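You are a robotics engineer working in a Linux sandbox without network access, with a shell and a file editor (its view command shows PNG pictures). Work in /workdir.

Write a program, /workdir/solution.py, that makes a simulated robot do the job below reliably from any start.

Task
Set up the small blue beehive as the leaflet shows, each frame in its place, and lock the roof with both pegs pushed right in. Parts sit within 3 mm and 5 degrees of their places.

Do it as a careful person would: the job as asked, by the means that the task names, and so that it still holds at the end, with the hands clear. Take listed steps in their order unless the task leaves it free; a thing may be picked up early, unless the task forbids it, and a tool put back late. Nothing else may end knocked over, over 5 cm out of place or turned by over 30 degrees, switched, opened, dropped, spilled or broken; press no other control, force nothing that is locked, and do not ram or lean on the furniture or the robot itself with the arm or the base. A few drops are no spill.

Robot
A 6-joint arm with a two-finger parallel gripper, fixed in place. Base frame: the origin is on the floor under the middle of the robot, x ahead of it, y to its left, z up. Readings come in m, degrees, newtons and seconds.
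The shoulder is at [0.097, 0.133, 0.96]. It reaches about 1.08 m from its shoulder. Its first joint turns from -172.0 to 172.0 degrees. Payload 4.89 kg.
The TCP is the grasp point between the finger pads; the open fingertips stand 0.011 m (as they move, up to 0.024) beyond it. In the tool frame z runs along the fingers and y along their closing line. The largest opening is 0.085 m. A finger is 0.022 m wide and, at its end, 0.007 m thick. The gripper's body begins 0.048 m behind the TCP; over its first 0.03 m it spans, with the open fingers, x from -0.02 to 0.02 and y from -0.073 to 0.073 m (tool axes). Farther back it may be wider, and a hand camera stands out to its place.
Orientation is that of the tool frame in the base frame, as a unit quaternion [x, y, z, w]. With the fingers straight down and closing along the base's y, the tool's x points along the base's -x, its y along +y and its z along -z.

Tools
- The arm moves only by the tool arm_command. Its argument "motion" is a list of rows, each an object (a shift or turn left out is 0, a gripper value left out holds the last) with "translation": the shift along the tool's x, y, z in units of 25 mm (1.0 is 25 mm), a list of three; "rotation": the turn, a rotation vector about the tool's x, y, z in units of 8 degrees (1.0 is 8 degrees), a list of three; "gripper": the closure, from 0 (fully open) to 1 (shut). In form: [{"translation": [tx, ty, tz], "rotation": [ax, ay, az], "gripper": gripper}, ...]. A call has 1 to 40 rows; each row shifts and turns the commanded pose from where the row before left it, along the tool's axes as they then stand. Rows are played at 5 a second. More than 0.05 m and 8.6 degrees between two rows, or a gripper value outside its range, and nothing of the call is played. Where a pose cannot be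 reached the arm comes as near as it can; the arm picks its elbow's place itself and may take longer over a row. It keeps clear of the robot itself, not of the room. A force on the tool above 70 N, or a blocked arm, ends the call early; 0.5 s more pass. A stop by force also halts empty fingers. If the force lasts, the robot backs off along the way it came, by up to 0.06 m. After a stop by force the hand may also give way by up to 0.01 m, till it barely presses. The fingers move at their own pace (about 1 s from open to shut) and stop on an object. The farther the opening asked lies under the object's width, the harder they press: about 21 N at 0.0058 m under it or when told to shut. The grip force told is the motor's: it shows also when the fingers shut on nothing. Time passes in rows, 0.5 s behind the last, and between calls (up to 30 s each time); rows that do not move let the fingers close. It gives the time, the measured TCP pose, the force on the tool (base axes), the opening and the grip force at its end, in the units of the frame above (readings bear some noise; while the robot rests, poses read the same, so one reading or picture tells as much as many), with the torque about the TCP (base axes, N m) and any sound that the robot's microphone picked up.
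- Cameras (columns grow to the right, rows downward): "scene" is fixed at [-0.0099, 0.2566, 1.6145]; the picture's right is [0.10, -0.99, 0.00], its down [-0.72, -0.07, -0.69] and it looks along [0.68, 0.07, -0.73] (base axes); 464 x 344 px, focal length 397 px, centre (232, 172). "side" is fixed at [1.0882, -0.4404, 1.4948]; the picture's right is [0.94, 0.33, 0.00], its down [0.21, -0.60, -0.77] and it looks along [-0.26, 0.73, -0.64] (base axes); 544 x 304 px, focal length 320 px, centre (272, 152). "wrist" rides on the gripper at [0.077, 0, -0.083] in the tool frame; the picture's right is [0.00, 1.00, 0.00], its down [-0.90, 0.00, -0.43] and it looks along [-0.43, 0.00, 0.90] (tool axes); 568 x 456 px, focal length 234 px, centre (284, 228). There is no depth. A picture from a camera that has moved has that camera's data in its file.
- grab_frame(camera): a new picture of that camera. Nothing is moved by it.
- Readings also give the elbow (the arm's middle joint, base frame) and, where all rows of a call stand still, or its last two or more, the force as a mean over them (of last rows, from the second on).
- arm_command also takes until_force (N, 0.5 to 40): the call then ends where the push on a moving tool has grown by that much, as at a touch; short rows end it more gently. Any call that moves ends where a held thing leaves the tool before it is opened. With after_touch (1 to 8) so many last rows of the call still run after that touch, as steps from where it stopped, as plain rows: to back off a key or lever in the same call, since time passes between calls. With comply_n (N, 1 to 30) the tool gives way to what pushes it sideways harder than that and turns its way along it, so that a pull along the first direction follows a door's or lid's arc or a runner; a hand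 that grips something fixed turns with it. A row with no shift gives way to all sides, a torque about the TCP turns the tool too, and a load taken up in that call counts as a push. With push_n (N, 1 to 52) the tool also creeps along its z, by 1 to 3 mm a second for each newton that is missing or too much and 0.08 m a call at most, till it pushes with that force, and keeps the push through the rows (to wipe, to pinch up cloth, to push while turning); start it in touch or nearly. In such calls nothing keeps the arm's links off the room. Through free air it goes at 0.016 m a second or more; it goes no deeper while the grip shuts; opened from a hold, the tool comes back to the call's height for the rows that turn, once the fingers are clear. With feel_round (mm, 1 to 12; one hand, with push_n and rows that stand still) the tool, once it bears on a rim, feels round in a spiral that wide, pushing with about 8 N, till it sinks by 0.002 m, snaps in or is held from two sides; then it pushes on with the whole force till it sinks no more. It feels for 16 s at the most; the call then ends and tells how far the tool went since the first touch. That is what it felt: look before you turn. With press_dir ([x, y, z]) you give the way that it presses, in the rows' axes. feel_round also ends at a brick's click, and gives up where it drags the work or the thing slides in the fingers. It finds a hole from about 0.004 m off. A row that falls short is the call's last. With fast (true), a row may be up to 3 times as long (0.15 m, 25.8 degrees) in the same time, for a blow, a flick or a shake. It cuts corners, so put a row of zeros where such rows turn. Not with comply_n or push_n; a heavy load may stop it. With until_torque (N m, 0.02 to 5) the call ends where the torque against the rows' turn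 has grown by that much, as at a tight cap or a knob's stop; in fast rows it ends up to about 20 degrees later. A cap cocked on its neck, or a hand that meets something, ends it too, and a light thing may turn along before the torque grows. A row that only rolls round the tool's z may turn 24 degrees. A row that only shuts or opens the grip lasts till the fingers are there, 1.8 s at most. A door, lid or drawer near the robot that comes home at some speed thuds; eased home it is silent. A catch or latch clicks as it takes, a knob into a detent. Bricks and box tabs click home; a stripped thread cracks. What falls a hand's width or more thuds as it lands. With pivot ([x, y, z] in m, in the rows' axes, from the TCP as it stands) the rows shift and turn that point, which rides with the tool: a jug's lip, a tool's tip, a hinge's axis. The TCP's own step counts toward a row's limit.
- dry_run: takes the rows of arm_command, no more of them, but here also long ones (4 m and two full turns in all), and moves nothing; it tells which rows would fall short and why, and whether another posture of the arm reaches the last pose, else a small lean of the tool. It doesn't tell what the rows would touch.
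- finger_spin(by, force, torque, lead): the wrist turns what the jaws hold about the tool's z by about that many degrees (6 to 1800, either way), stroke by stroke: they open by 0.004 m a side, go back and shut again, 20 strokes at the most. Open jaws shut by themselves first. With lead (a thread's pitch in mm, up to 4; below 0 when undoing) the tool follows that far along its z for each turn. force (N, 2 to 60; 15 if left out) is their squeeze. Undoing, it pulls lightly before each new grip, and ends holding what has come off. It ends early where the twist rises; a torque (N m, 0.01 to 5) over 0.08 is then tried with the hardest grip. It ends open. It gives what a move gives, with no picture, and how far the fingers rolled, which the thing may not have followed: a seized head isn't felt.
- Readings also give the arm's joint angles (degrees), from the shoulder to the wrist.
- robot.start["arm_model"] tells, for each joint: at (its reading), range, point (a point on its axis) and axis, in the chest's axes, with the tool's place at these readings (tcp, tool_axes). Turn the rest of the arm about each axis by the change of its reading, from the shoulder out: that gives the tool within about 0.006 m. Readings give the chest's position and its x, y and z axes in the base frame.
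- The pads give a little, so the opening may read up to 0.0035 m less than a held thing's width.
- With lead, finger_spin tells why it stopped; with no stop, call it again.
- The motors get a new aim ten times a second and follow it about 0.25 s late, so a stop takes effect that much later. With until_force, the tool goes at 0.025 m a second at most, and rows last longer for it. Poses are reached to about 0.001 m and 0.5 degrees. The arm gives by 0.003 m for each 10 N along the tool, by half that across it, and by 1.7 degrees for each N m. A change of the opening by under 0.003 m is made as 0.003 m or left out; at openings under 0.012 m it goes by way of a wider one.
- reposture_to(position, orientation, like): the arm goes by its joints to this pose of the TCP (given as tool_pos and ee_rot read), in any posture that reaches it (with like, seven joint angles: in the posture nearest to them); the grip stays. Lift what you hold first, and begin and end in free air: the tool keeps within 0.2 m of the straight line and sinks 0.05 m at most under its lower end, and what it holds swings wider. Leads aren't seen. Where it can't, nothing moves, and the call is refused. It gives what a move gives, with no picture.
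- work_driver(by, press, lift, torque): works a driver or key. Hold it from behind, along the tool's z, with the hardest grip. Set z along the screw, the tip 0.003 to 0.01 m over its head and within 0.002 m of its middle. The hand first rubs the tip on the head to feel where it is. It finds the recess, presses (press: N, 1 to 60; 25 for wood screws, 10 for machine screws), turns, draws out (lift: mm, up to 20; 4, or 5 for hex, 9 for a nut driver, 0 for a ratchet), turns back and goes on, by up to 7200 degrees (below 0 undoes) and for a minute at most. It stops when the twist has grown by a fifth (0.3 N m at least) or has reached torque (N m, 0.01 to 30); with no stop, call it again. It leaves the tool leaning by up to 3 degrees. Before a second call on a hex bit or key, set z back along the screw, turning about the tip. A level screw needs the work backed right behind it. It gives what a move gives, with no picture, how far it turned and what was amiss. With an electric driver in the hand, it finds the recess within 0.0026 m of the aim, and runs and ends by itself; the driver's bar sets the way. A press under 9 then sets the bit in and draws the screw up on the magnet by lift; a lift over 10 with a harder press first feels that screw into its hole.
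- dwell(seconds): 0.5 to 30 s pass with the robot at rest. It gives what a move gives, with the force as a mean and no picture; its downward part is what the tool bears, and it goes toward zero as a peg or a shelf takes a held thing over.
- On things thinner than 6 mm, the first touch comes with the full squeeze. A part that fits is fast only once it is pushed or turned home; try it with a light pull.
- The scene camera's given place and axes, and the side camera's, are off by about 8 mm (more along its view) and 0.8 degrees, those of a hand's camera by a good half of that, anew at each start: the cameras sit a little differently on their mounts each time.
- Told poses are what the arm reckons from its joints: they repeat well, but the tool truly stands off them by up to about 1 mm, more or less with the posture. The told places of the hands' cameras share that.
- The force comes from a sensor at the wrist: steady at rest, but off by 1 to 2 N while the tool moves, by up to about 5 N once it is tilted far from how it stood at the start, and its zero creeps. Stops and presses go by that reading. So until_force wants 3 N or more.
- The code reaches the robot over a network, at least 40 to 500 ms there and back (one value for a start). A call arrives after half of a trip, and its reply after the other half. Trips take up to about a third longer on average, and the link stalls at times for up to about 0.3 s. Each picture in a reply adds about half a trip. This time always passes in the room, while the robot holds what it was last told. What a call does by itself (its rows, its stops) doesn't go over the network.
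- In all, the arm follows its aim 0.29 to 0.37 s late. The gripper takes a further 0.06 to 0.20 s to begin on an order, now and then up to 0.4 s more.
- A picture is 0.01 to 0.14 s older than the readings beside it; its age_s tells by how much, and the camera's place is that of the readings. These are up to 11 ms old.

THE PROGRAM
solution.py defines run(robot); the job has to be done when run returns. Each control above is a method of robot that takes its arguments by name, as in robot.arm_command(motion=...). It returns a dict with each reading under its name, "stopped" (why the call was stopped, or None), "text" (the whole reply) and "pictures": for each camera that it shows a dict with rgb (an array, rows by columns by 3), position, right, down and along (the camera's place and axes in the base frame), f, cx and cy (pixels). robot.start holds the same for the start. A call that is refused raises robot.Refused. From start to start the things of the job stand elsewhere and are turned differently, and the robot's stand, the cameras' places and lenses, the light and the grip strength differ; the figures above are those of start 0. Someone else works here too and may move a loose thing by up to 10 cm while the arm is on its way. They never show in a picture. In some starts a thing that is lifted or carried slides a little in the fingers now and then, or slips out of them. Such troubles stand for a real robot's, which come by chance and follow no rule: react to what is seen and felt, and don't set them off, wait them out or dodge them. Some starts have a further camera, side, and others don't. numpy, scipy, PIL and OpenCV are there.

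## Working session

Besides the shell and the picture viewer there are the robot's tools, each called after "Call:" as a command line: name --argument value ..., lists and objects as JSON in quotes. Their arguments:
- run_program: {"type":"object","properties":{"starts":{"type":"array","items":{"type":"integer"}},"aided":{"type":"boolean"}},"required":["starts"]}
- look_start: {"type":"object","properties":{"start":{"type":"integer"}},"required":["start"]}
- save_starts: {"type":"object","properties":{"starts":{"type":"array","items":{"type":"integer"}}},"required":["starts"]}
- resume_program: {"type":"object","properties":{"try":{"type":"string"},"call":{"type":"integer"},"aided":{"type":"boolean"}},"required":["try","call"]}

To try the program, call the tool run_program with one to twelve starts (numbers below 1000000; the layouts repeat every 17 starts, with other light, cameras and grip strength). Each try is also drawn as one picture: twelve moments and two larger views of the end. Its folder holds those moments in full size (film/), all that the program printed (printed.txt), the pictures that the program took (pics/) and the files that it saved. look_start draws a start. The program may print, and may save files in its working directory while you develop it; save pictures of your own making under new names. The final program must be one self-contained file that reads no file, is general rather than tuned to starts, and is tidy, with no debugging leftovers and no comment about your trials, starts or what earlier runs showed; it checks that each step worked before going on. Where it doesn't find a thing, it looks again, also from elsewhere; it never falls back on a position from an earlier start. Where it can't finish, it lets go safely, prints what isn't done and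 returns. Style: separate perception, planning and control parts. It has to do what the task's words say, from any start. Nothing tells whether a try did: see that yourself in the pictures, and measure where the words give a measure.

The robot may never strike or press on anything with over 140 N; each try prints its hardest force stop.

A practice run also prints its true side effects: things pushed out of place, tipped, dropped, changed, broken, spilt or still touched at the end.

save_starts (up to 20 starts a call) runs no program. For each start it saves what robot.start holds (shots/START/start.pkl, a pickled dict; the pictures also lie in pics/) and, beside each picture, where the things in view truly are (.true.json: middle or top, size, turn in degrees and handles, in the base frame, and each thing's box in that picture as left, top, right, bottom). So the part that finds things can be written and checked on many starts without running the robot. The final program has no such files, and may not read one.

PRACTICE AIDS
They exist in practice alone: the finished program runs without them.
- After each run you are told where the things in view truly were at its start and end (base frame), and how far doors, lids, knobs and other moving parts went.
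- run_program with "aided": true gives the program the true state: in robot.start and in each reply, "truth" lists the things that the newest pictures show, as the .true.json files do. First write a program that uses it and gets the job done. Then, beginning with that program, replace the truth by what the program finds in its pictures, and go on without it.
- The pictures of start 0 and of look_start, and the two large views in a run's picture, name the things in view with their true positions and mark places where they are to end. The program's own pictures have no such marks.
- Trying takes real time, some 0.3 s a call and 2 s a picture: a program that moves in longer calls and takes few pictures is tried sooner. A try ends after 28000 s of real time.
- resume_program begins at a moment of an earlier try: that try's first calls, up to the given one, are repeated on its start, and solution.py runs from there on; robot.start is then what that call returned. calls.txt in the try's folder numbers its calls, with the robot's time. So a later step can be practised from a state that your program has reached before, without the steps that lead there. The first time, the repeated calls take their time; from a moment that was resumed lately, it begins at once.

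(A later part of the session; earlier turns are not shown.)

Call:
run_program --starts '[10]' --aided true

```text
start 10: the program ran to its end; ended at 337 s after 211 calls; force stops 0; side effects: none; picture: runs/007_start10/film.png
truly, at the start (base frame, m): red-marked honey frame middle [0.289, 0.623, 0.806], turned -45.0 degrees; pale wax frame middle [0.387, 0.525, 0.806], turned -45.0 degrees; pale wax frame middle [0.257, 0.656, 0.806], turned -45.0 degrees; red-marked honey frame middle [0.354, 0.558, 0.806], turned -45.0 degrees; frame feeder middle [0.322, 0.59, 0.806], turned -45.0 degrees; entrance gate middle [0.607, 0.065, 0.778], turned -45.0 degrees; crown board middle [0.201, 0.463, 0.766], turned -45.0 degrees; queen cage middle [0.719, 0.015, 0.779], turned -131.0 degrees; cork bung middle [0.617, 0.139, 0.763], turned -95.0 degrees; hive roof middle [0.752, 0.219, 0.811], turned -62.0 degrees; roof peg middle [0.459, 0.2, 0.76], turned -137.0 degrees; roof peg middle [0.552, 0.187, 0.76], turned 144.0 degrees; hive body middle [0.483, 0.363, 0.81], turned -45.0 degrees; hive board middle [0.456, 0.336, 0.791], turned -45.0 degrees
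truly, at the end (base frame, m): red-marked honey frame middle [0.289, 0.623, 0.806], turned -45.0 degrees; pale wax frame middle [0.387, 0.525, 0.806], turned -45.0 degrees; pale wax frame middle [0.257, 0.656, 0.806], turned -45.0 degrees; red-marked honey frame middle [0.354, 0.558, 0.806], turned -45.0 degrees; frame feeder middle [0.322, 0.59, 0.806], turned -45.0 degrees; entrance gate middle [0.607, 0.065, 0.778], turned -45.0 degrees; crown board middle [0.201, 0.463, 0.766], turned -45.0 degrees; queen cage middle [0.719, 0.015, 0.779], turned -131.0 degrees; cork bung middle [0.617, 0.139, 0.763], turned -95.0 degrees; hive roof middle [0.752, 0.219, 0.811], turned -62.0 degrees; roof peg middle [0.459, 0.2, 0.76], turned -137.0 degrees; roof peg middle [0.552, 0.187, 0.76], turned 144.0 degrees; hive body middle [0.483, 0.363, 0.81], turned -45.0 degrees; hive board middle [0.456, 0.336, 0.791], turned -45.0 degrees; hive leaflet middle [0.954, 0.454, 0.873], turned -48.0 degrees
1.0]
elbow: [0.2958, 0.0349, 1.3121]
joints allow a turn about the tool's z of: [280.0, -60.0]
chest position: [-0.0, 0.0001, 0.9598]
chest axes: [[1.0, 0.0, 0.0], [0.0, 1.0, 0.0], [0.0, 0.0, 1.0]]
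36 roof [ 76.63  -0.2  -82.59] [-0.4301  0.      0.9027] [6.8, 34.1, 0.0, 73.2, 107.3, 89.8, -111.0] [   6.8   34.1   73.2  107.3   89.7 -111.1]
SHORT (np.float64(0.001034408043278822), np.float64(0.4319847543849595)) clock: 323.2
tool_pos: [0.7515, 0.2191, 0.9529]
ee_rot: [0.517, 0.856, -0.003, 0.0]
force: [0.4, 0.0, -0.5]
mean force: [0.35, 0.07, -0.36]
moment: [0.0, 0.05, -0.02]
gripper_width: 0.0851
gripper_force: 0.1
joint angles: [7.0, 34.3, 0.0, 72.9, 107.0, 90.3, 69.2]
elbow: [0.2969, 0.036, 1.311]
joints allow a turn about the tool's z of: [100.0, -240.0]
chest position: [-0.0, 0.0001, 0.9598]
chest axes: [[1.0, 0.0, 0.0], [0.0, 1.0, 0.0], [0.0, 0.0, 1.0]]
37 roof [ 7.712e+01  4.000e-02 -8.274e+01] [-0.4314  0.001   0.9021] [7.0, 34.3, 0.0, 72.9, 107.0, 90.3, 69.2] [  7.   34.3  72.9 107.   90.3  69.3]
38 roof [ 76.68   0.54 -82.85] [-4.302e-01 -1.000e-04  9.027e-01] [1.8, 20.7, 0.0, 104.3, 138.7, 83.6, -25.5] [  1.8  20.7 104.3 138.7  83.6 -25.5]
SHORT (np.float64(0.001513274595042122), np.float64(0.25493822367138336)) clock: 332.3
tool_pos: [0.6807, 0.1793, 1.0218]
ee_rot: [-0.24, 0.962, 0.031, 0.126]
force: [0.3, 0.5, -0.2]
mean force: [-0.11, 0.43, -0.1]
moment: [-0.07, 0.05, -0.04]
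gripper_width: 0.0851
gripper_force: 0.0
joint angles: [1.7, 14.4, 0.0, 96.3, 124.2, 83.5, -25.6]
elbow: [0.1661, 0.0101, 1.372]
joints allow a turn about the tool's z of: [200.0, -150.0]
chest position: [-0.0, 0.0001, 0.9598]
chest axes: [[1.0, 0.0, 0.0], [0.0, 1.0, 0.0], [0.0, 0.0, 1.0]]
0.78 0 ok every row is in reach
0.78 30 0.36 [  3.  32. 165. 223.  74. -31.] would fall short: row 2 (row 2: the arm would meet the robot's body; short by 0.06 m and 0.0 degrees; another posture of the arm reaches the last pose)
0.78 -20 ok every row is in reach
0.9 0 ok every row is in reach
0.9 30 0.32 [ -6. -40. 163. 146.  70. -39.] would fall short: row 2 (row 2: the arm would meet the robot's body; short by 0.031 m and 0.0 degrees; no clear posture reaches the last pose from here; it does with the tool turned by [-14.0, 3.0, -5.0] degrees about the base axes)
0.9 -20 ok every row is in reach
1.0 0 ok every row is in reach
1.0 30 ok every row is in reach
1.0 -20 ok every row is in reach
1.1 0 ok every row is in reach
1.1 30 ok every row is in reach
1.1 -20 ok every row is in reach
```

```bash
cd /workdir; ls runs/007_start10; head -c 2500 runs/007_start10/printed.txt
```

```text
calls.txt
film
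film.png
pics
printed.txt
solution.py
views.pkl
SHORT (np.float64(0.0004810709929463307), np.float64(0.4191522901455175)) clock: 3.8
tool_pos: [0.495, 0.375, 1.0121]
ee_rot: [-0.38, 0.921, -0.03, -0.081]
force: [0.0, 0.4, -0.2]
mean force: [0.4, 0.08, -0.33]
moment: [-0.05, 0.01, 0.0]
gripper_width: 0.0851
gripper_force: 0.1
joint angles: [28.4, 16.9, 0.0, 87.8, 95.1, 92.5, -16.3]
elbow: [0.1651, 0.0651, 1.367]
joints allow a turn about the tool's z of: [190.0, -150.0]
chest position: [-0.0, 0.0001, 0.9598]
chest axes: [[1.0, 0.0, 0.0], [0.0, 1.0, 0.0], [0.0, 0.0, 1.0]]
0 hive [ 76.52   0.54 -83.08] [-0.4301 -0.0019  0.9028] [28.4, 16.9, 0.0, 87.8, 95.1, 92.5, -16.3] [ 28.3  16.9  87.8  95.1  92.5 -16.3]
SHORT (np.float64(0.001078855521597868), np.float64(0.312782178407175)) clock: 5.7
tool_pos: [0.4942, 0.3737, 0.9301]
ee_rot: [-0.376, 0.91, -0.069, -0.16]
force: [0.8, -0.4, -0.6]
mean force: [0.77, -0.53, -0.89]
moment: [0.05, 0.12, -0.04]
gripper_width: 0.0851
gripper_force: 0.0
joint angles: [29.6, 26.0, 0.0, 86.7, 93.3, 95.5, -14.4]
elbow: [0.219, 0.098, 1.3421]
joints allow a turn about the tool's z of: [190.0, -160.0]
chest position: [-0.0, 0.0001, 0.9598]
chest axes: [[1.0, 0.0, 0.0], [0.0, 1.0, 0.0], [0.0, 0.0, 1.0]]
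1 hive [ 7.640e+01  5.000e-02 -8.281e+01] [-4.300e-01 -2.000e-04  9.029e-01] [29.6, 26.6, 0.0, 87.2, 94.4, 95.5, -14.3] [ 29.6  26.5  87.3  94.4  95.5 -14.3]
2 hive [ 76.57  -0.1  -82.64] [-4.307e-01  7.000e-04  9.025e-01] [27.9, 19.8, 0.0, 101.9, 121.8, 89.9, -17.1] [ 27.9  19.8 101.9 121.8  90.  -17.1]
SHORT (np.float64(0.0004358898943540997), np.float64(0.41306848092491844)) clock: 13.0
tool_pos: [0.5084, 0.3892, 0.9297]
ee_rot: [-0.383, 0.924, 0.003, -0.001]
force: [0.1, -0.1, -0.5]
mean force: [-0.03, -0.11, -0.31]
moment: [0.02, 0.03, 0.0]
gripper_width: 0.0851
gripper_force: 0.1
joint angles: [27.8, 18.7, 0.0, 100.4, 118.9, 89.7, -17.3]
elbow: [0.177, 0.0699, 1.363]
joints allow a turn about the tool's z of: [190.0, -150.0]
chest position: [-0.0, 0.0001, 0.9598]
chest axes: [[1.0, 0.0, 0.0], [0.0, 1.0, 0.0], [0.0, 0.0, 1.0]]
3 hive [ 76.54   0.45 -82.77] [-4.308e-01 -9.000e-04  9.023e-01] [22.6, 6.9, 0.0, 124.5, 145.2, 84.0, -21.7] [ 22.6   6.9 124.5 145.2  84.  -21.8]
SHORT (np.float64(0.0010271196984866038), np.float64(0.2928567708541067)) clock: 19.1
tool_pos: [0.413, 0.293, 0.9291]
ee_rot: [-0.378, 0.909, 0.065, 0.162]
force: [-0.3, 0.9, 0.4]
mean force: [-0.73, 0.49, 0.32]
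moment: [-0.13, -0.02, -0.03]
gripper_width: 0.0851
gripper_force: 0.1
joint angles: [17.7, -5.3, 
```

```bash
cd /workdir && ls -la . src runs && cat src/a_geometry.py src/b_shapes.py
```

```text
.:
total 84
drwxr-xr-x  8 agent agent  4096 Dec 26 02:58 .
drwxr-xr-x 22 root  root   4096 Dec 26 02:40 ..
-rw-r--r--  1 agent agent  1608 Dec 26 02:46 base_explore.py
-rw-r--r--  1 agent agent   440 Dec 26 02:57 cal10.pkl
-rw-r--r--  1 agent agent  2237 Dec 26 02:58 capture_base.py
-rw-r--r--  1 agent agent   560 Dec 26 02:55 dev.py
-rw-r--r--  1 agent agent  1756 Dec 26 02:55 m0.py
-rw-r--r--  1 agent agent  3489 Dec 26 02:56 m1.py
-rw-r--r--  1 agent agent  1620 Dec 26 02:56 m2.py
drwxr-xr-x  2 agent agent  4096 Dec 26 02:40 pics
drwxr-xr-x  8 agent agent  4096 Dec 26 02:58 runs
drwxr-xr-x 19 agent agent  4096 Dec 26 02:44 shots
-rw-r--r--  1 agent agent 18140 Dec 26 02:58 solution.py
drwxr-xr-x  2 agent agent  4096 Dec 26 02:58 src
drwxr-xr-x  3 agent agent  4096 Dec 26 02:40 start0
-rw-r--r--  1 agent agent   694 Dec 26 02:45 tools.py
drwxr-xr-x  2 agent agent  4096 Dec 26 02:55 v

runs:
total 32
drwxr-xr-x 8 agent agent 4096 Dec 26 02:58 .
drwxr-xr-x 8 agent agent 4096 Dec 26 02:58 ..
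drwxr-xr-x 3 agent agent 4096 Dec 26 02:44 002_start1
drwxr-xr-x 4 agent agent 4096 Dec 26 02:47 003_start10
drwxr-xr-x 4 agent agent 4096 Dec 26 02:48 004_start10
drwxr-xr-x 4 agent agent 4096 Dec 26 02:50 005_start10
drwxr-xr-x 4 agent agent 4096 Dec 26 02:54 006_start10
drwxr-xr-x 4 agent agent 4096 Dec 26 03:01 007_start10

src:
total 48
drwxr-xr-x 2 agent agent  4096 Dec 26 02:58 .
drwxr-xr-x 8 agent agent  4096 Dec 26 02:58 ..
-rw-r--r-- 1 agent agent  9068 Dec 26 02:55 a_geometry.py
-rw-r--r-- 1 agent agent  1184 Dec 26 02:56 b_shapes.py
-rw-r--r-- 1 agent agent 14190 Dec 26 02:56 c_vision.py
-rw-r--r-- 1 agent agent  4612 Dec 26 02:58 e_kinematics.py
"""Sets up the small beehive as its leaflet shows and locks the roof with two pegs.

Parts of the program:
  geometry    poses and convex solids
  shapes      the measures of the kit's parts and of the hand
  perception  finds the parts in pictures and fits their shapes to the edges seen
  planning    reach, clearance, and the choice of grips and viewpoints
  control     arm and gripper moves, each checked against the readings
  job         the leaflet's steps, in their order

Lengths are in metres, angles in degrees, and poses are 4 x 4 matrices.
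"""
import itertools

import cv2
import numpy as np
from scipy import ndimage
from scipy.spatial import ConvexHull, cKDTree
from scipy.spatial.transform import Rotation

# ======================================================================================
# Geometry
# ======================================================================================

MM = 0.001
X, Y, Z = np.eye(3)


def unit(v):
    v = np.asarray(v, float)
    return v / np.maximum(np.linalg.norm(v, axis=-1, keepdims=True), 1e-12)


def pose(position=(0, 0, 0), rotation=None):
    out = np.eye(4)
    out[:3, 3] = position
    if rotation is not None:
        out[:3, :3] = rotation
    return out


def shift(x=0.0, y=0.0, z=0.0):
    return pose((x, y, z))


def turn(axis, degrees):
    return pose(rotation=Rotation.from_rotvec(np.radians(degrees) * np.asarray(axis, float)).as_matrix())


def flat_pose(x, y, z, yaw):
    return shift(x, y, z) @ turn(Z, yaw)


def inverse(t):
    return pose(-t[:3, :3].T @ t[:3, 3], t[:3, :3].T)


def apply(t, points):
    return np.asarray(points, float) @ t[:3, :3].T + t[:3, 3]


def twist(six):
    """The pose for a shift (m) and a rotation vector (radians)."""
    return pose(six[:3], Rotation.from_rotvec(six[3:]).as_matrix())


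def untwist(t):
    return np.concatenate([t[:3, 3], Rotation.from_matrix(t[:3, :3]).as_rotvec()])


def yaw_of(t):
    return np.degrees(np.arctan2(t[1, 0], t[0, 0]))


def wrap(degrees):
    return (degrees + 180.0) % 360.0 - 180.0


def gap(a, b):
    """Distance and angle between two poses."""
    d = untwist(inverse(a) @ b)
    return np.linalg.norm(d[:3]), np.degrees(np.linalg.norm(d[3:]))


def blend(a, b, share):
    """The pose a share of the way from a to b, by a straight shift and an even turn."""
    spin = Rotation.from_matrix(a[:3, :3].T @ b[:3, :3]).as_rotvec()
    return pose(a[:3, 3] + share * (b[:3, 3] - a[:3, 3]),
                a[:3, :3] @ Rotation.from_rotvec(share * spin).as_matrix())


class Solid:
    """A convex body, kept as its corners and as the planes that bound it."""

    def __init__(self, corners):
        self.corners = np.asarray(corners, float)
        planes = ConvexHull(self.corners).equations
        self.planes = planes[np.unique(np.round(planes, 6), axis=0, return_index=True)[1]]
        self.middle = self.corners.mean(0)
        self.radius = np.linalg.norm(self.corners - self.middle, axis=1).max()

    def hides(self, eye, points, margin):
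        """Which of the points lie behind the solid, grown by the margin, as seen from the eye."""
        start = self.planes[:, :3] @ eye + self.planes[:, 3] - margin
        rate = (points - eye) @ self.planes[:, :3].T
        rate[np.abs(rate) < 1e-12] = 1e-12
        cross = -start / rate
        enter = np.where(rate < 0, cross, 0.0).max(1)
        leave = np.where(rate > 0, cross, 1.0).min(1)
        return np.maximum(enter, 0.0) < np.minimum(leave, 1.0)

    def distance(self, points):
        """A lower bound of each point's distance from the solid; below zero inside it."""
        return (points @ self.planes[:, :3].T + self.planes[:, 3]).max(-1)


def box(xs, ys, zs):
    """A solid box from its limits in millimetres."""
    return Solid(MM * np.array(list(itertools.product(xs, ys, zs)), float))


class Shape:
    """A rigid part as the camera meets it: points along its edges and the solids that hide things.

    All measures are given in millimetres, in the part's own frame.
    """

    CONVEX, CONCAVE, SMOOTH = range(3)

    def __init__(self, spacing):
        self.spacing = spacing
        self.solids = []
        self.rows = []
        self.tags = []

    def edge(self, a, b, normal, other, kind=CONVEX, tag=""):
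        """A straight edge between the faces with these two outward normals."""
        a, b = np.array(a, float), np.array(b, float)
        length = np.linalg.norm(b - a)
        count = max(1, int(round(length / self.spacing)))
        for share in (np.arange(count) + 0.5) / count:
            self.rows.append([*(MM * (a + share * (b - a))), *unit(b - a), *unit(normal), *unit(other),
                              kind, len(self.tags)])
        self.tags.append(tag)

    def outline(self, corners, normal, tag=""):
        """The closed outline of a mark or a hole on a face."""
        for a, b in zip(corners, np.roll(corners, -1, 0)):
            self.edge(a, b, normal, normal, tag=tag)

    def ring(self, centre, axis, radius, solid_side=False, tag=""):
        """A round edge on the face that the axis stands on."""
        axis = np.array(axis, float)
        u = unit(np.cross(axis, X if abs(axis[0]) < 0.9 else Y))
        v = np.cross(axis, u)
        count = max(24, int(2 * np.pi * radius / self.spacing))
        for angle in np.arange(count) * 2 * np.pi / count:
            out = np.cos(angle) * u + np.sin(angle) * v
            self.rows.append([*(MM * (np.array(centre) + radius * out)), *np.cross(axis, out), *axis,
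                              *(out if solid_side else axis), self.CONVEX, len(self.tags)])
        self.tags.append(tag)

    def block(self, xs, ys, zs, skip=(), tag="", inset=0.0):
        """A box with its edges, but for those of the faces named in skip, such as "-z".

        The inset is the radius of rounded edges; they are then taken at the middle of the rounding.
        """
        limits = np.array([xs, ys, zs], float)
        self.solids.append(box(*(limits + 0.3 * inset * np.array([1, -1]))))
        for along in range(3):
            i, j = (along + 1) % 3, (along + 2) % 3
            for si, sj in itertools.product((0, 1), repeat=2):
                if "-+"[si] + "xyz"[i] in skip or "-+"[sj] + "xyz"[j] in skip:
                    continue
                ni, nj = np.eye(3)[i] * (2 * si - 1), np.eye(3)[j] * (2 * sj - 1)
                ends = np.zeros((2, 3))
                ends[:, along] = limits[along] + inset * np.array([1, -1])
                ends[:, i], ends[:, j] = limits[i, si], limits[j, sj]
                self.edge(*(ends - 0.3 * inset * (ni + nj)), ni, nj, tag=tag)

    def rod(self, a, b, radius, rings=(True, True), tag=""):
        """A cylinder from a to b, with its contours and the round edges asked for at its ends."""
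        a, b = np.array(a, float), np.array(b, float)
        axis = unit(b - a)
        u = unit(np.cross(axis, X if abs(axis[0]) < 0.9 else Y))
        v = np.cross(axis, u)

        def out(angle):
            return np.cos(angle) * u + np.sin(angle) * v

        step = 2 * np.pi / 36
        for angle in np.arange(36) * step:
            self.edge(a + radius * out(angle), b + radius * out(angle),
                      out(angle - step / 2), out(angle + step / 2), self.SMOOTH, tag)
        for end, sign, wanted in zip((a, b), (-1, 1), rings):
            if wanted:
                self.ring(end, sign * axis, radius, True, tag)
        self.solids.append(Solid([MM * (end + radius * out(angle)) for end in (a, b)
                                  for angle in np.arange(12) * np.pi / 6]))

    def finish(self):
        table = np.array(self.rows).reshape(-1, 14)
        self.points, self.tangents, self.normals, self.others = np.split(table[:, :12], 4, axis=1)
        self.kinds, self.edges = table[:, 12].astype(int), table[:, 13].astype(int)
        self.point_tags = np.array(self.tags)[self.edges]
        return self

    def facing(self, eye):
        """Which edge points are turned towards an eye given in the part's frame."""
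        sight = unit(eye - self.points)
        one = np.einsum("ij,ij->i", sight, self.normals)
        two = np.einsum("ij,ij->i", sight, self.others)
        return np.select([self.kinds == self.CONVEX, self.kinds == self.CONCAVE],
                         [np.maximum(one, two) > 0.05, np.minimum(one, two) > 0.05], one * two <= 0)


def hidden(eye, points, bodies, margin=-0.25 * MM):
    """Which points are hidden from the eye by any of the bodies, each a list of solids with a pose."""
    out = np.zeros(len(points), bool)
    if len(points) == 0:
        return out
    for solids, at in bodies:
        back = inverse(at)
        local_eye, local = apply(back, eye), apply(back, points)
        rays = unit(local - local_eye)
        for solid in solids:
            to_middle = solid.middle - local_eye
            near = ~out & (to_middle @ to_middle - (rays @ to_middle) ** 2 < (solid.radius + abs(margin)) ** 2)
            if near.any():
                out[near] = solid.hides(local_eye, local[near], margin)
    return out
def fingertip(opening):
    """How far the fingertips stand beyond the TCP."""
    return -0.0329 + np.sqrt(0.0571 ** 2 - (opening / 2 - 0.006) ** 2)


HANDS = {}


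def hand_solids(opening):
    """The gripper in the tool frame."""
    key = round(opening / MM * 2)
    if key not in HANDS:
        half, tip = opening / 2 / MM, fingertip(opening) / MM
        solids = [box((-20, 20), (-20, 20), (-70, -48))]
        for side in (-1, 1):
            def part(*corners):
                return Solid(MM * np.array([(sign * x, side * y, z) for x, y, z in corners for sign in (-1, 1)]))
            solids.append(part((11, half, tip), (11, half + 7.5, tip), (11, half, tip - 38), (11, half + 7.5, tip - 38)))
            solids.append(part((8, half + 7, tip - 3), (8, half + 14, tip - 8), (8, half + 7, tip - 45), (8, half + 22, tip - 45)))
            solids.append(part((20, half + 1, tip - 44), (20, half + 7, tip - 38), (20, half + 15, tip - 42), (20, 4, -80), (20, 22, -84)))
            solids.append(part((14, half + 7, tip - 42), (14, half + 28, tip - 44), (14, half + 32, tip - 52), (14, 20, -85), (14, 45 + 0.6 * half, -85)))
        HANDS[key] = solids
    return HANDS[key]
```

```bash
cd /workdir && cat src/c_vision.py src/e_kinematics.py
```

```text
# ======================================================================================
# Perception: pictures, and shapes fitted to their edges
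# ======================================================================================

DIRECTIONS = 12


class View:
    """One picture with its camera. A hand camera's view also knows the tool's pose and opening."""

    def __init__(self, picture, tool=None, opening=None):
        self.rgb = np.ascontiguousarray(picture["rgb"][..., :3]).astype(np.uint8)
        self.height, self.width = self.rgb.shape[:2]
        self.focal = float(picture["f"])
        self.centre = np.array([picture["cx"], picture["cy"]], float) - 0.5
        u, _, vt = np.linalg.svd(np.column_stack([picture["right"], picture["down"], picture["along"]]))
        self.told = pose(picture["position"], u @ vt)
        self.camera = self.told
        self.tool, self.opening = tool, opening
        red, green, blue = np.moveaxis(self.rgb.astype(np.float32), 2, 0)
        channels = np.dstack([(red + green + blue) / 3, 1.1 * (red - green), 0.9 * ((red + green) / 2 - blue)])
        self.signal = cv2.GaussianBlur(channels, (0, 0), 0.7)
        self.edge_maps = {}

    @property
    def eye(self):
        return self.camera[:3, 3]

    def project(self, points):
        """Pixels of points in the base frame, and whether each lies inside the picture."""
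        local = apply(inverse(self.camera), points)
        pixels = self.centre + self.focal * local[..., :2] / np.maximum(local[..., 2:], 1e-3)
        inside = ((local[..., 2] > 0.01) & (pixels >= 3).all(-1)
                  & (pixels[..., 0] <= self.width - 4) & (pixels[..., 1] <= self.height - 4))
        return pixels, inside

    def on_level(self, pixels, height):
        """Where the rays through these pixels meet a level plane."""
        flat = (np.asarray(pixels, float) - self.centre) / self.focal
        rays = np.concatenate([flat, np.ones_like(flat[..., :1])], -1) @ self.camera[:3, :3].T
        return self.eye + rays * ((height - self.eye[2]) / np.minimum(rays[..., 2:], -1e-3))

    def hand_hides(self, points):
        if self.tool is None:
            return np.zeros(len(points), bool)
        return hidden(self.eye, points, [(hand_solids(self.opening), self.tool)], margin=1.0 * MM)

    def sees(self, points, bodies=()):
        """Which points are in the picture, with neither the hand nor one of the bodies before them."""
        seen = self.project(points)[1]
        seen[seen] = ~self.hand_hides(points[seen])
        seen[seen] = ~hidden(self.eye, points[seen], bodies)
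        return seen

    def edge_map(self, slack):
        """For each of a fan of directions, how clear an edge runs within some pixels of each pixel."""
        if slack not in self.edge_maps:
            if 0 not in self.edge_maps:
                self.edge_maps[0] = self.sharp_edge_map()
            disc = cv2.getStructuringElement(cv2.MORPH_ELLIPSE, (2 * slack + 1, 2 * slack + 1))
            self.edge_maps[slack] = np.stack([cv2.GaussianBlur(cv2.dilate(layer, disc), (0, 0), 0.5 + 0.5 * slack)
                                              for layer in self.edge_maps[0]]) if slack else self.edge_maps[0]
        return self.edge_maps[slack]

    def sharp_edge_map(self):
        """Only thin, well aligned edges count, so that wood grain and soft shadows do not."""
        fine = self.signal - cv2.GaussianBlur(self.signal, (0, 0), 3.0)
        dx, dy = cv2.Sobel(fine, -1, 1, 0, scale=0.25), cv2.Sobel(fine, -1, 0, 1, scale=0.25)
        xx, xy, yy = (cv2.GaussianBlur((a * b).sum(2), (0, 0), 1.0) for a, b in ((dx, dx), (dx, dy), (dy, dy)))
        strength = np.sqrt(np.hypot(xx - yy, 2 * xy))
        angle = 0.5 * np.arctan2(2 * xy, xx - yy)
        floor = 2.0 * np.median(strength) + 0.02 * cv2.blur(self.signal[..., 0], (5, 5))
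        clear = strength ** 2 / (strength ** 2 + floor ** 2)
        return np.stack([(255 * clear * np.cos(angle - k * np.pi / DIRECTIONS) ** 8).astype(np.uint8)
                         for k in range(DIRECTIONS)])


def sample(image, pixels):
    """The image's values at these pixels, interpolated."""
    flat = np.asarray(pixels, np.float32).reshape(-1, 2)
    padded = np.zeros((-(-max(len(flat), 1) // 512) * 512, 2), np.float32)
    padded[:len(flat)] = flat
    values = cv2.remap(image, padded.reshape(-1, 512, 2), None, cv2.INTER_LINEAR, borderMode=cv2.BORDER_REPLICATE)
    return values.reshape(len(padded), -1)[:len(flat)].reshape(np.shape(pixels)[:-1] + image.shape[2:])


def edge_points(view, shape, at, bodies=()):
    """The shape's edge points that the view shows: their numbers, pixels and normals in the picture."""
    index = np.flatnonzero(shape.facing(apply(inverse(at), view.eye)))
    index = index[view.sees(apply(at, shape.points[index]), [(shape.solids, at), *bodies])]
    pixels = view.project(apply(at, shape.points[index]))[0]
    ahead = view.project(apply(at, shape.points[index] + 0.2 * MM * shape.tangents[index]))[0]
    along = unit(ahead - pixels)
    return index, pixels, np.column_stack([-along[:, 1], along[:, 0]])


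def crowded(pixels, normals, edges):
    """Points that have another edge running so close beside them that the two would blur into one."""
    out = np.zeros(len(pixels), bool)
    if len(pixels) > 1:
        i, j = cKDTree(pixels).query_pairs(4.0, output_type="ndarray").T
        apart = np.abs(np.einsum("ij,ij->i", pixels[i] - pixels[j], normals[i]))
        close = ((edges[i] != edges[j]) & (np.abs(np.einsum("ij,ij->i", normals[i], normals[j])) > 0.95)
                 & (apart > 0.6) & (apart < 2.5))
        out[i[close]] = out[j[close]] = True
    return out


def nearest_edges(view, pixels, normals, edges, reach):
    """For each point, how far along its normal the picture's edge lies, and how clear that edge is (0 to 1)."""
    steps = np.arange(-np.ceil(reach) - 1.5, np.ceil(reach) + 1.75, 0.5)
    along = np.column_stack([normals[:, 1], -normals[:, 0]])
    line = pixels[:, None] + steps[None, :, None] * normals[:, None]
    profile = sum(sample(view.signal, line + side * along[:, None]) for side in (-1.0, 0.0, 1.0)) / 3
    slope = profile[:, 4:] - profile[:, :-4]
    pooled, count = slope.copy(), np.ones(len(pixels))
    joined = (edges[1:] == edges[:-1]) & (np.linalg.norm(np.diff(pixels, axis=0), axis=1) < 12)
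    pooled[1:][joined] += slope[:-1][joined]
    pooled[:-1][joined] += slope[1:][joined]
    count[1:] += joined
    count[:-1] += joined
    strength = np.linalg.norm(pooled, axis=2) / count[:, None]
    before, here, after = strength[:, :-2], strength[:, 1:-1], strength[:, 2:]
    offsets = steps[3:-3] + 0.25 * (before - after) / np.minimum(before - 2 * here + after, -1e-6)
    floor = 4.0 + 0.04 * profile[:, :, 0].mean(1, keepdims=True)
    clear = here ** 2 / (here ** 2 + floor ** 2)
    peaks = (here >= before) & (here > after)
    merit = np.where(peaks, clear * np.sqrt(here) * np.exp(-0.5 * (offsets / (0.7 * reach)) ** 2), 0.0)
    best = (np.arange(len(pixels)), merit.argmax(1))
    found = merit[best] > 0
    return np.where(found, offsets[best], 0.0), np.where(found, clear[best], 0.0)


def motion_terms(view, points, normals):
    """How the points (base frame) move along their normals in the picture, per metre of shift in the base frame."""
    local = apply(inverse(view.camera), points)
    scale = view.focal / local[:, 2:]
    inward = -np.einsum("ij,ij->i", normals, local[:, :2])[:, None] / local[:, 2:]
    return scale * np.hstack([normals, inward]) @ view.camera[:3, :3].T


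def twist_terms(frame, points, terms):
    """The same for a twist of the points in the given frame's own axes."""
    local_terms = terms @ frame[:3, :3]
    return np.hstack([local_terms, np.cross(apply(inverse(frame), points), local_terms)])


def freedom(shifts, turns):
    """How far a pose may be off along (mm) and about (degrees) its own three axes."""
    return np.concatenate([MM * np.broadcast_to(shifts, 3), np.radians(np.broadcast_to(turns, 3))]) + 1e-7


STANDING = freedom((30, 30, 0.4), (0.1, 0.1, 20))
MOUNT_FREEDOM = freedom(5, 0.6)
POSTURE_FREEDOM = freedom(0.3, 0.04)


class Fit:
    """A fitted pose. Support is the share of the edge points in view that found their edge."""

    def __init__(self, at, support, count, spread):
        self.at, self.support, self.count, self.spread = at, support, count, spread

    def good(self, support=0.5, count=20):
        return self.support >= support and self.count >= count


def fit(shape, views, at, free=STANDING, reaches=(4, 3, 2, 1.5, 1.5), bodies=(), centre=None, mount=None):
    """Moves the shape until its edges lie on those in the views.

    `free` tells how far the pose may leave `centre` (at first the pose given). If `mount` is given, a
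    correction of the hand camera's told place, that is fitted too, and both are returned.
    """
    centre = at if centre is None else centre
    size = 6 if mount is None else 12 + 6 * len(views)
    spreads = free if mount is None else np.concatenate([free, MOUNT_FREEDOM] + [POSTURE_FREEDOM] * len(views))
    postures = np.zeros((len(views), 6))
    result = Fit(at, 0.0, 0, free)
    for reach in reaches:
        rows, misses, weights = [], [], []
        for k, view in enumerate(views):
            if mount is not None:
                view.camera = view.told @ mount @ twist(postures[k])
            index, pixels, normals = edge_points(view, shape, at, bodies)
            if len(index) < 3:
                continue
            edges = shape.edges[index]
            miss, clear = nearest_edges(view, pixels, normals, edges, reach)
            points = apply(at, shape.points[index])
            terms = motion_terms(view, points, normals)
            row = np.zeros((len(index), size))
            row[:, :6] = twist_terms(at, points, terms)
            if mount is not None:
                row[:, 6:12] = row[:, 12 + 6 * k:18 + 6 * k] = -twist_terms(view.camera, points, terms)
            rows.append(row)
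            misses.append(miss)
            weights.append(np.column_stack([clear, np.where(crowded(pixels, normals, edges), 0.2, 1.0)
                                            / np.sqrt(np.bincount(edges)[edges])]))
        if not rows:
            break
        rows, misses, (clear, share) = np.vstack(rows), np.concatenate(misses), np.vstack(weights).T
        state = untwist(inverse(centre) @ at)
        if mount is not None:
            state = np.concatenate([state, untwist(mount), postures.ravel()])
        step, left = np.zeros(size), misses
        for scale in np.geomspace(reach, max(0.3 * reach, 0.45), 4):
            weight = clear * share / (1 + (left / scale) ** 2) ** 2 / 0.4 ** 2
            normal = rows.T @ (rows * weight[:, None]) + np.diag(spreads ** -2.0)
            step = np.linalg.solve(normal, rows.T @ (weight * misses) - state / spreads ** 2)
            left = misses - rows @ step
        at = at @ twist(step[:6])
        if mount is not None:
            mount = mount @ twist(step[6:12])
            postures += step[12:].reshape(-1, 6)
        result = Fit(at, float(np.mean((clear > 0.4) & (np.abs(left) < 1.0))), len(left),
                     np.sqrt(np.diag(np.linalg.inv(normal))[:6]))
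    if mount is None:
        return result
    for view in views:
        view.camera = view.told @ mount
    return result, mount


def edge_scores(shape, views, at, offsets, slack, bodies=(), most=160):
    """How well the shape's edges, as seen at one pose, match the views when moved to each of many poses near it."""
    total, count = np.zeros(len(offsets)), 0
    for view in views:
        index, _, normals = edge_points(view, shape, at, bodies)
        if len(index) < 8:
            continue
        keep = np.linspace(0, len(index) - 1, min(most, len(index))).astype(int)
        layer = np.round(np.arctan2(normals[keep, 1], normals[keep, 0]) * DIRECTIONS / np.pi).astype(int) % DIRECTIONS
        moved = inverse(view.camera) @ at @ offsets
        local = np.einsum("kij,nj->kni", moved[:, :3, :3], shape.points[index[keep]]) + moved[:, None, :3, 3]
        pixels = np.rint(view.centre + view.focal * local[..., :2] / np.maximum(local[..., 2:], 1e-3)).astype(int)
        values = view.edge_map(slack)[layer, np.clip(pixels[..., 1], 0, view.height - 1),
                                      np.clip(pixels[..., 0], 0, view.width - 1)]
        total += values.mean(1) * len(index) / 255
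        count += len(index)
    return total / max(count, 1)


def offset_grid(xs=(0,), ys=(0,), zs=(0,), turns=(0,), axis=Z):
    """All poses made of these shifts (mm) and turns (degrees) about one axis."""
    shifts = MM * np.array(list(itertools.product(xs, ys, zs)), float)
    grid = np.repeat(np.array([turn(axis, angle) for angle in turns]), len(shifts), 0)
    grid[:, :3, 3] = np.tile(shifts, (len(turns), 1))
    return grid


def span(limit, step):
    return step * np.arange(-int(limit / step), int(limit / step) + 1)


def settle(shape, views, at, shift_mm, turn_degrees, free=STANDING, bodies=(), tries=3):
    """Searches round a rough pose of a standing part, then fits the best matches and keeps the best fit."""
    pixel = min(np.linalg.norm(view.eye - at[:3, 3]) / view.focal for view in views) / MM
    step = max(1.5 * pixel, shift_mm / 10)
    radius = np.linalg.norm(shape.points[:, :2], axis=1).max() / MM
    turn_step = min(8.0, max(np.degrees(1.5 * step / radius), turn_degrees / 10))
    slack = int(np.clip(round(0.5 * step / pixel), 1, 4))
    grid = offset_grid(span(shift_mm, step), span(shift_mm, step), turns=span(turn_degrees, turn_step))
    scores = edge_scores(shape, views, at, grid, slack, bodies)
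    fits = []
    for _ in range(tries):
        best = grid[scores.argmax()]
        start = at @ best
        fits.append(fit(shape, views, start, free, (slack + 2.5, 3, 2, 1.5, 1.5), bodies))
        same = ((np.linalg.norm(grid[:, :2, 3] - best[:2, 3], axis=1) < 2.5 * step * MM)
                & (grid[:, :2, 0] @ best[:2, 0] > np.cos(np.radians(2.5 * turn_step))))
        scores[same] = -1
        if scores.max() < 0:
            break
    return max(fits, key=lambda found: found.support)
# ======================================================================================
# Planning: reach
# ======================================================================================

DOWN = np.diag([-1.0, 1.0, -1.0, 1.0])


def hand_pose(point, heading, lean=0.0, sway=0.0):
    """The tool at a point, fingers down, its camera looking towards the heading.

    A positive lean swings the fingers towards the heading, which lowers the camera; sway tips them sideways.
    """
    return pose(point) @ turn(Z, heading) @ turn(Y, -lean) @ turn(X, sway) @ DOWN


class Kinematics:
    """The arm's measures, and its joint angles for a tool pose (elbow up, wrist not flipped)."""

    def __init__(self, start):
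        model = start["arm_model"]
        chest = pose(start["chest position"], np.array(start["chest axes"]).T)
        foot, _, _, elbow, wrist, hub, _ = apply(chest, model["point"])
        tcp = apply(chest, model["tcp"])
        side = chest[:3, :3] @ model["axis"][1]
        fingers = chest[:3, :3] @ model["axis"][6]

        def in_plane(v):
            return np.linalg.norm(v - (v @ side) * side)

        self.foot = foot
        self.upper, self.fore = in_plane(elbow - foot), in_plane(wrist - elbow)
        self.fore_offset, self.offset = (wrist - foot) @ side, (hub - foot) @ side
        self.hand = (tcp - hub) @ fingers
        self.link = np.linalg.norm(tcp - self.hand * fingers - hub)
        self.limits = np.delete(np.array(model["range"]), 2, axis=0)

    def wrist_axes(self, point, fingers):
        """The wrist's centre, the normal of the arm's plane, and the direction of the link before the wrist."""
        centre = point - self.hand * fingers
        out = centre - self.foot
        swing = np.arctan2(out[1], out[0]) - np.arcsin(min(1.0, self.offset / np.hypot(*out[:2])))
        side = np.array([-np.sin(swing), np.cos(swing), 0.0])
        return centre, side, unit(np.cross(fingers, side))

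    def roll(self, tool):
        """The last joint's angle."""
        link = self.wrist_axes(tool[:3, 3], tool[:3, 2])[2]
        return np.degrees(np.arctan2(link @ tool[:3, 1], -link @ tool[:3, 0]))

    def rolled(self, point, fingers, roll):
        """The tool pose with the fingers this way and the last joint at this angle."""
        link = self.wrist_axes(point, fingers)[2]
        return pose(point, np.column_stack([-link, np.cross(fingers, -link), fingers])) @ turn(Z, roll)

    def solve(self, tool):
        """The six joint angles and points along the arm's outer links, or None if out of reach."""
        fingers = tool[:3, 2]
        centre, side, link = self.wrist_axes(tool[:3, 3], fingers)
        ahead = np.cross(side, Z)
        hub = centre - self.link * link
        out, up = (hub - self.foot) @ ahead, (hub - self.foot)[2]
        cosine = (out ** 2 + up ** 2 - self.upper ** 2 - self.fore ** 2) / (2 * self.upper * self.fore)
        if abs(cosine) > 1:
            return None
        bend = np.arccos(cosine)
        lift = np.arctan2(out, up) - np.arctan2(self.fore * np.sin(bend), self.upper + self.fore * cosine)
        pitch = np.arctan2(link @ ahead, link[2])
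        pitch += 2 * np.pi * (pitch < -np.pi / 2)
        joints = np.degrees([np.arctan2(ahead[1], ahead[0]), lift, bend, lift + bend + np.pi / 2 - pitch,
                             np.pi / 2 - np.arcsin(fingers @ side), np.radians(self.roll(tool))])
        wrist = hub - (self.offset - self.fore_offset) * side
        elbow = self.foot + self.upper * (np.sin(lift) * ahead + np.cos(lift) * Z) + self.fore_offset * side
        links = [centre + 0.03 * fingers, centre - 0.02 * fingers, hub, hub - 0.02 * link, (hub + wrist) / 2, wrist,
                 *(wrist + share * (elbow - wrist) for share in (0.15, 0.3, 0.5, 0.75))]
        return joints, np.array(links)

    def swing(self, start, end, share):
        """A pose on the way round the robot's foot, with the last joint turning evenly and so within its range."""
        ends = np.array([start[:3, 3], end[:3, 3]]) - self.foot
        radii, angles = np.hypot(ends[:, 0], ends[:, 1]), np.arctan2(ends[:, 1], ends[:, 0])
        weights = np.array([1 - share, share])
        radius, angle = weights @ radii, weights @ angles
        point = self.foot + [radius * np.cos(angle), radius * np.sin(angle), weights @ ends[:, 2]]
        fingers = unit(sum(weight * turn(Z, np.degrees(angle - own))[:3, :3] @ tool[:3, 2]
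                           for weight, own, tool in zip(weights, angles, (start, end))))
        return self.rolled(point, fingers, weights @ [self.roll(start), self.roll(end)])
```

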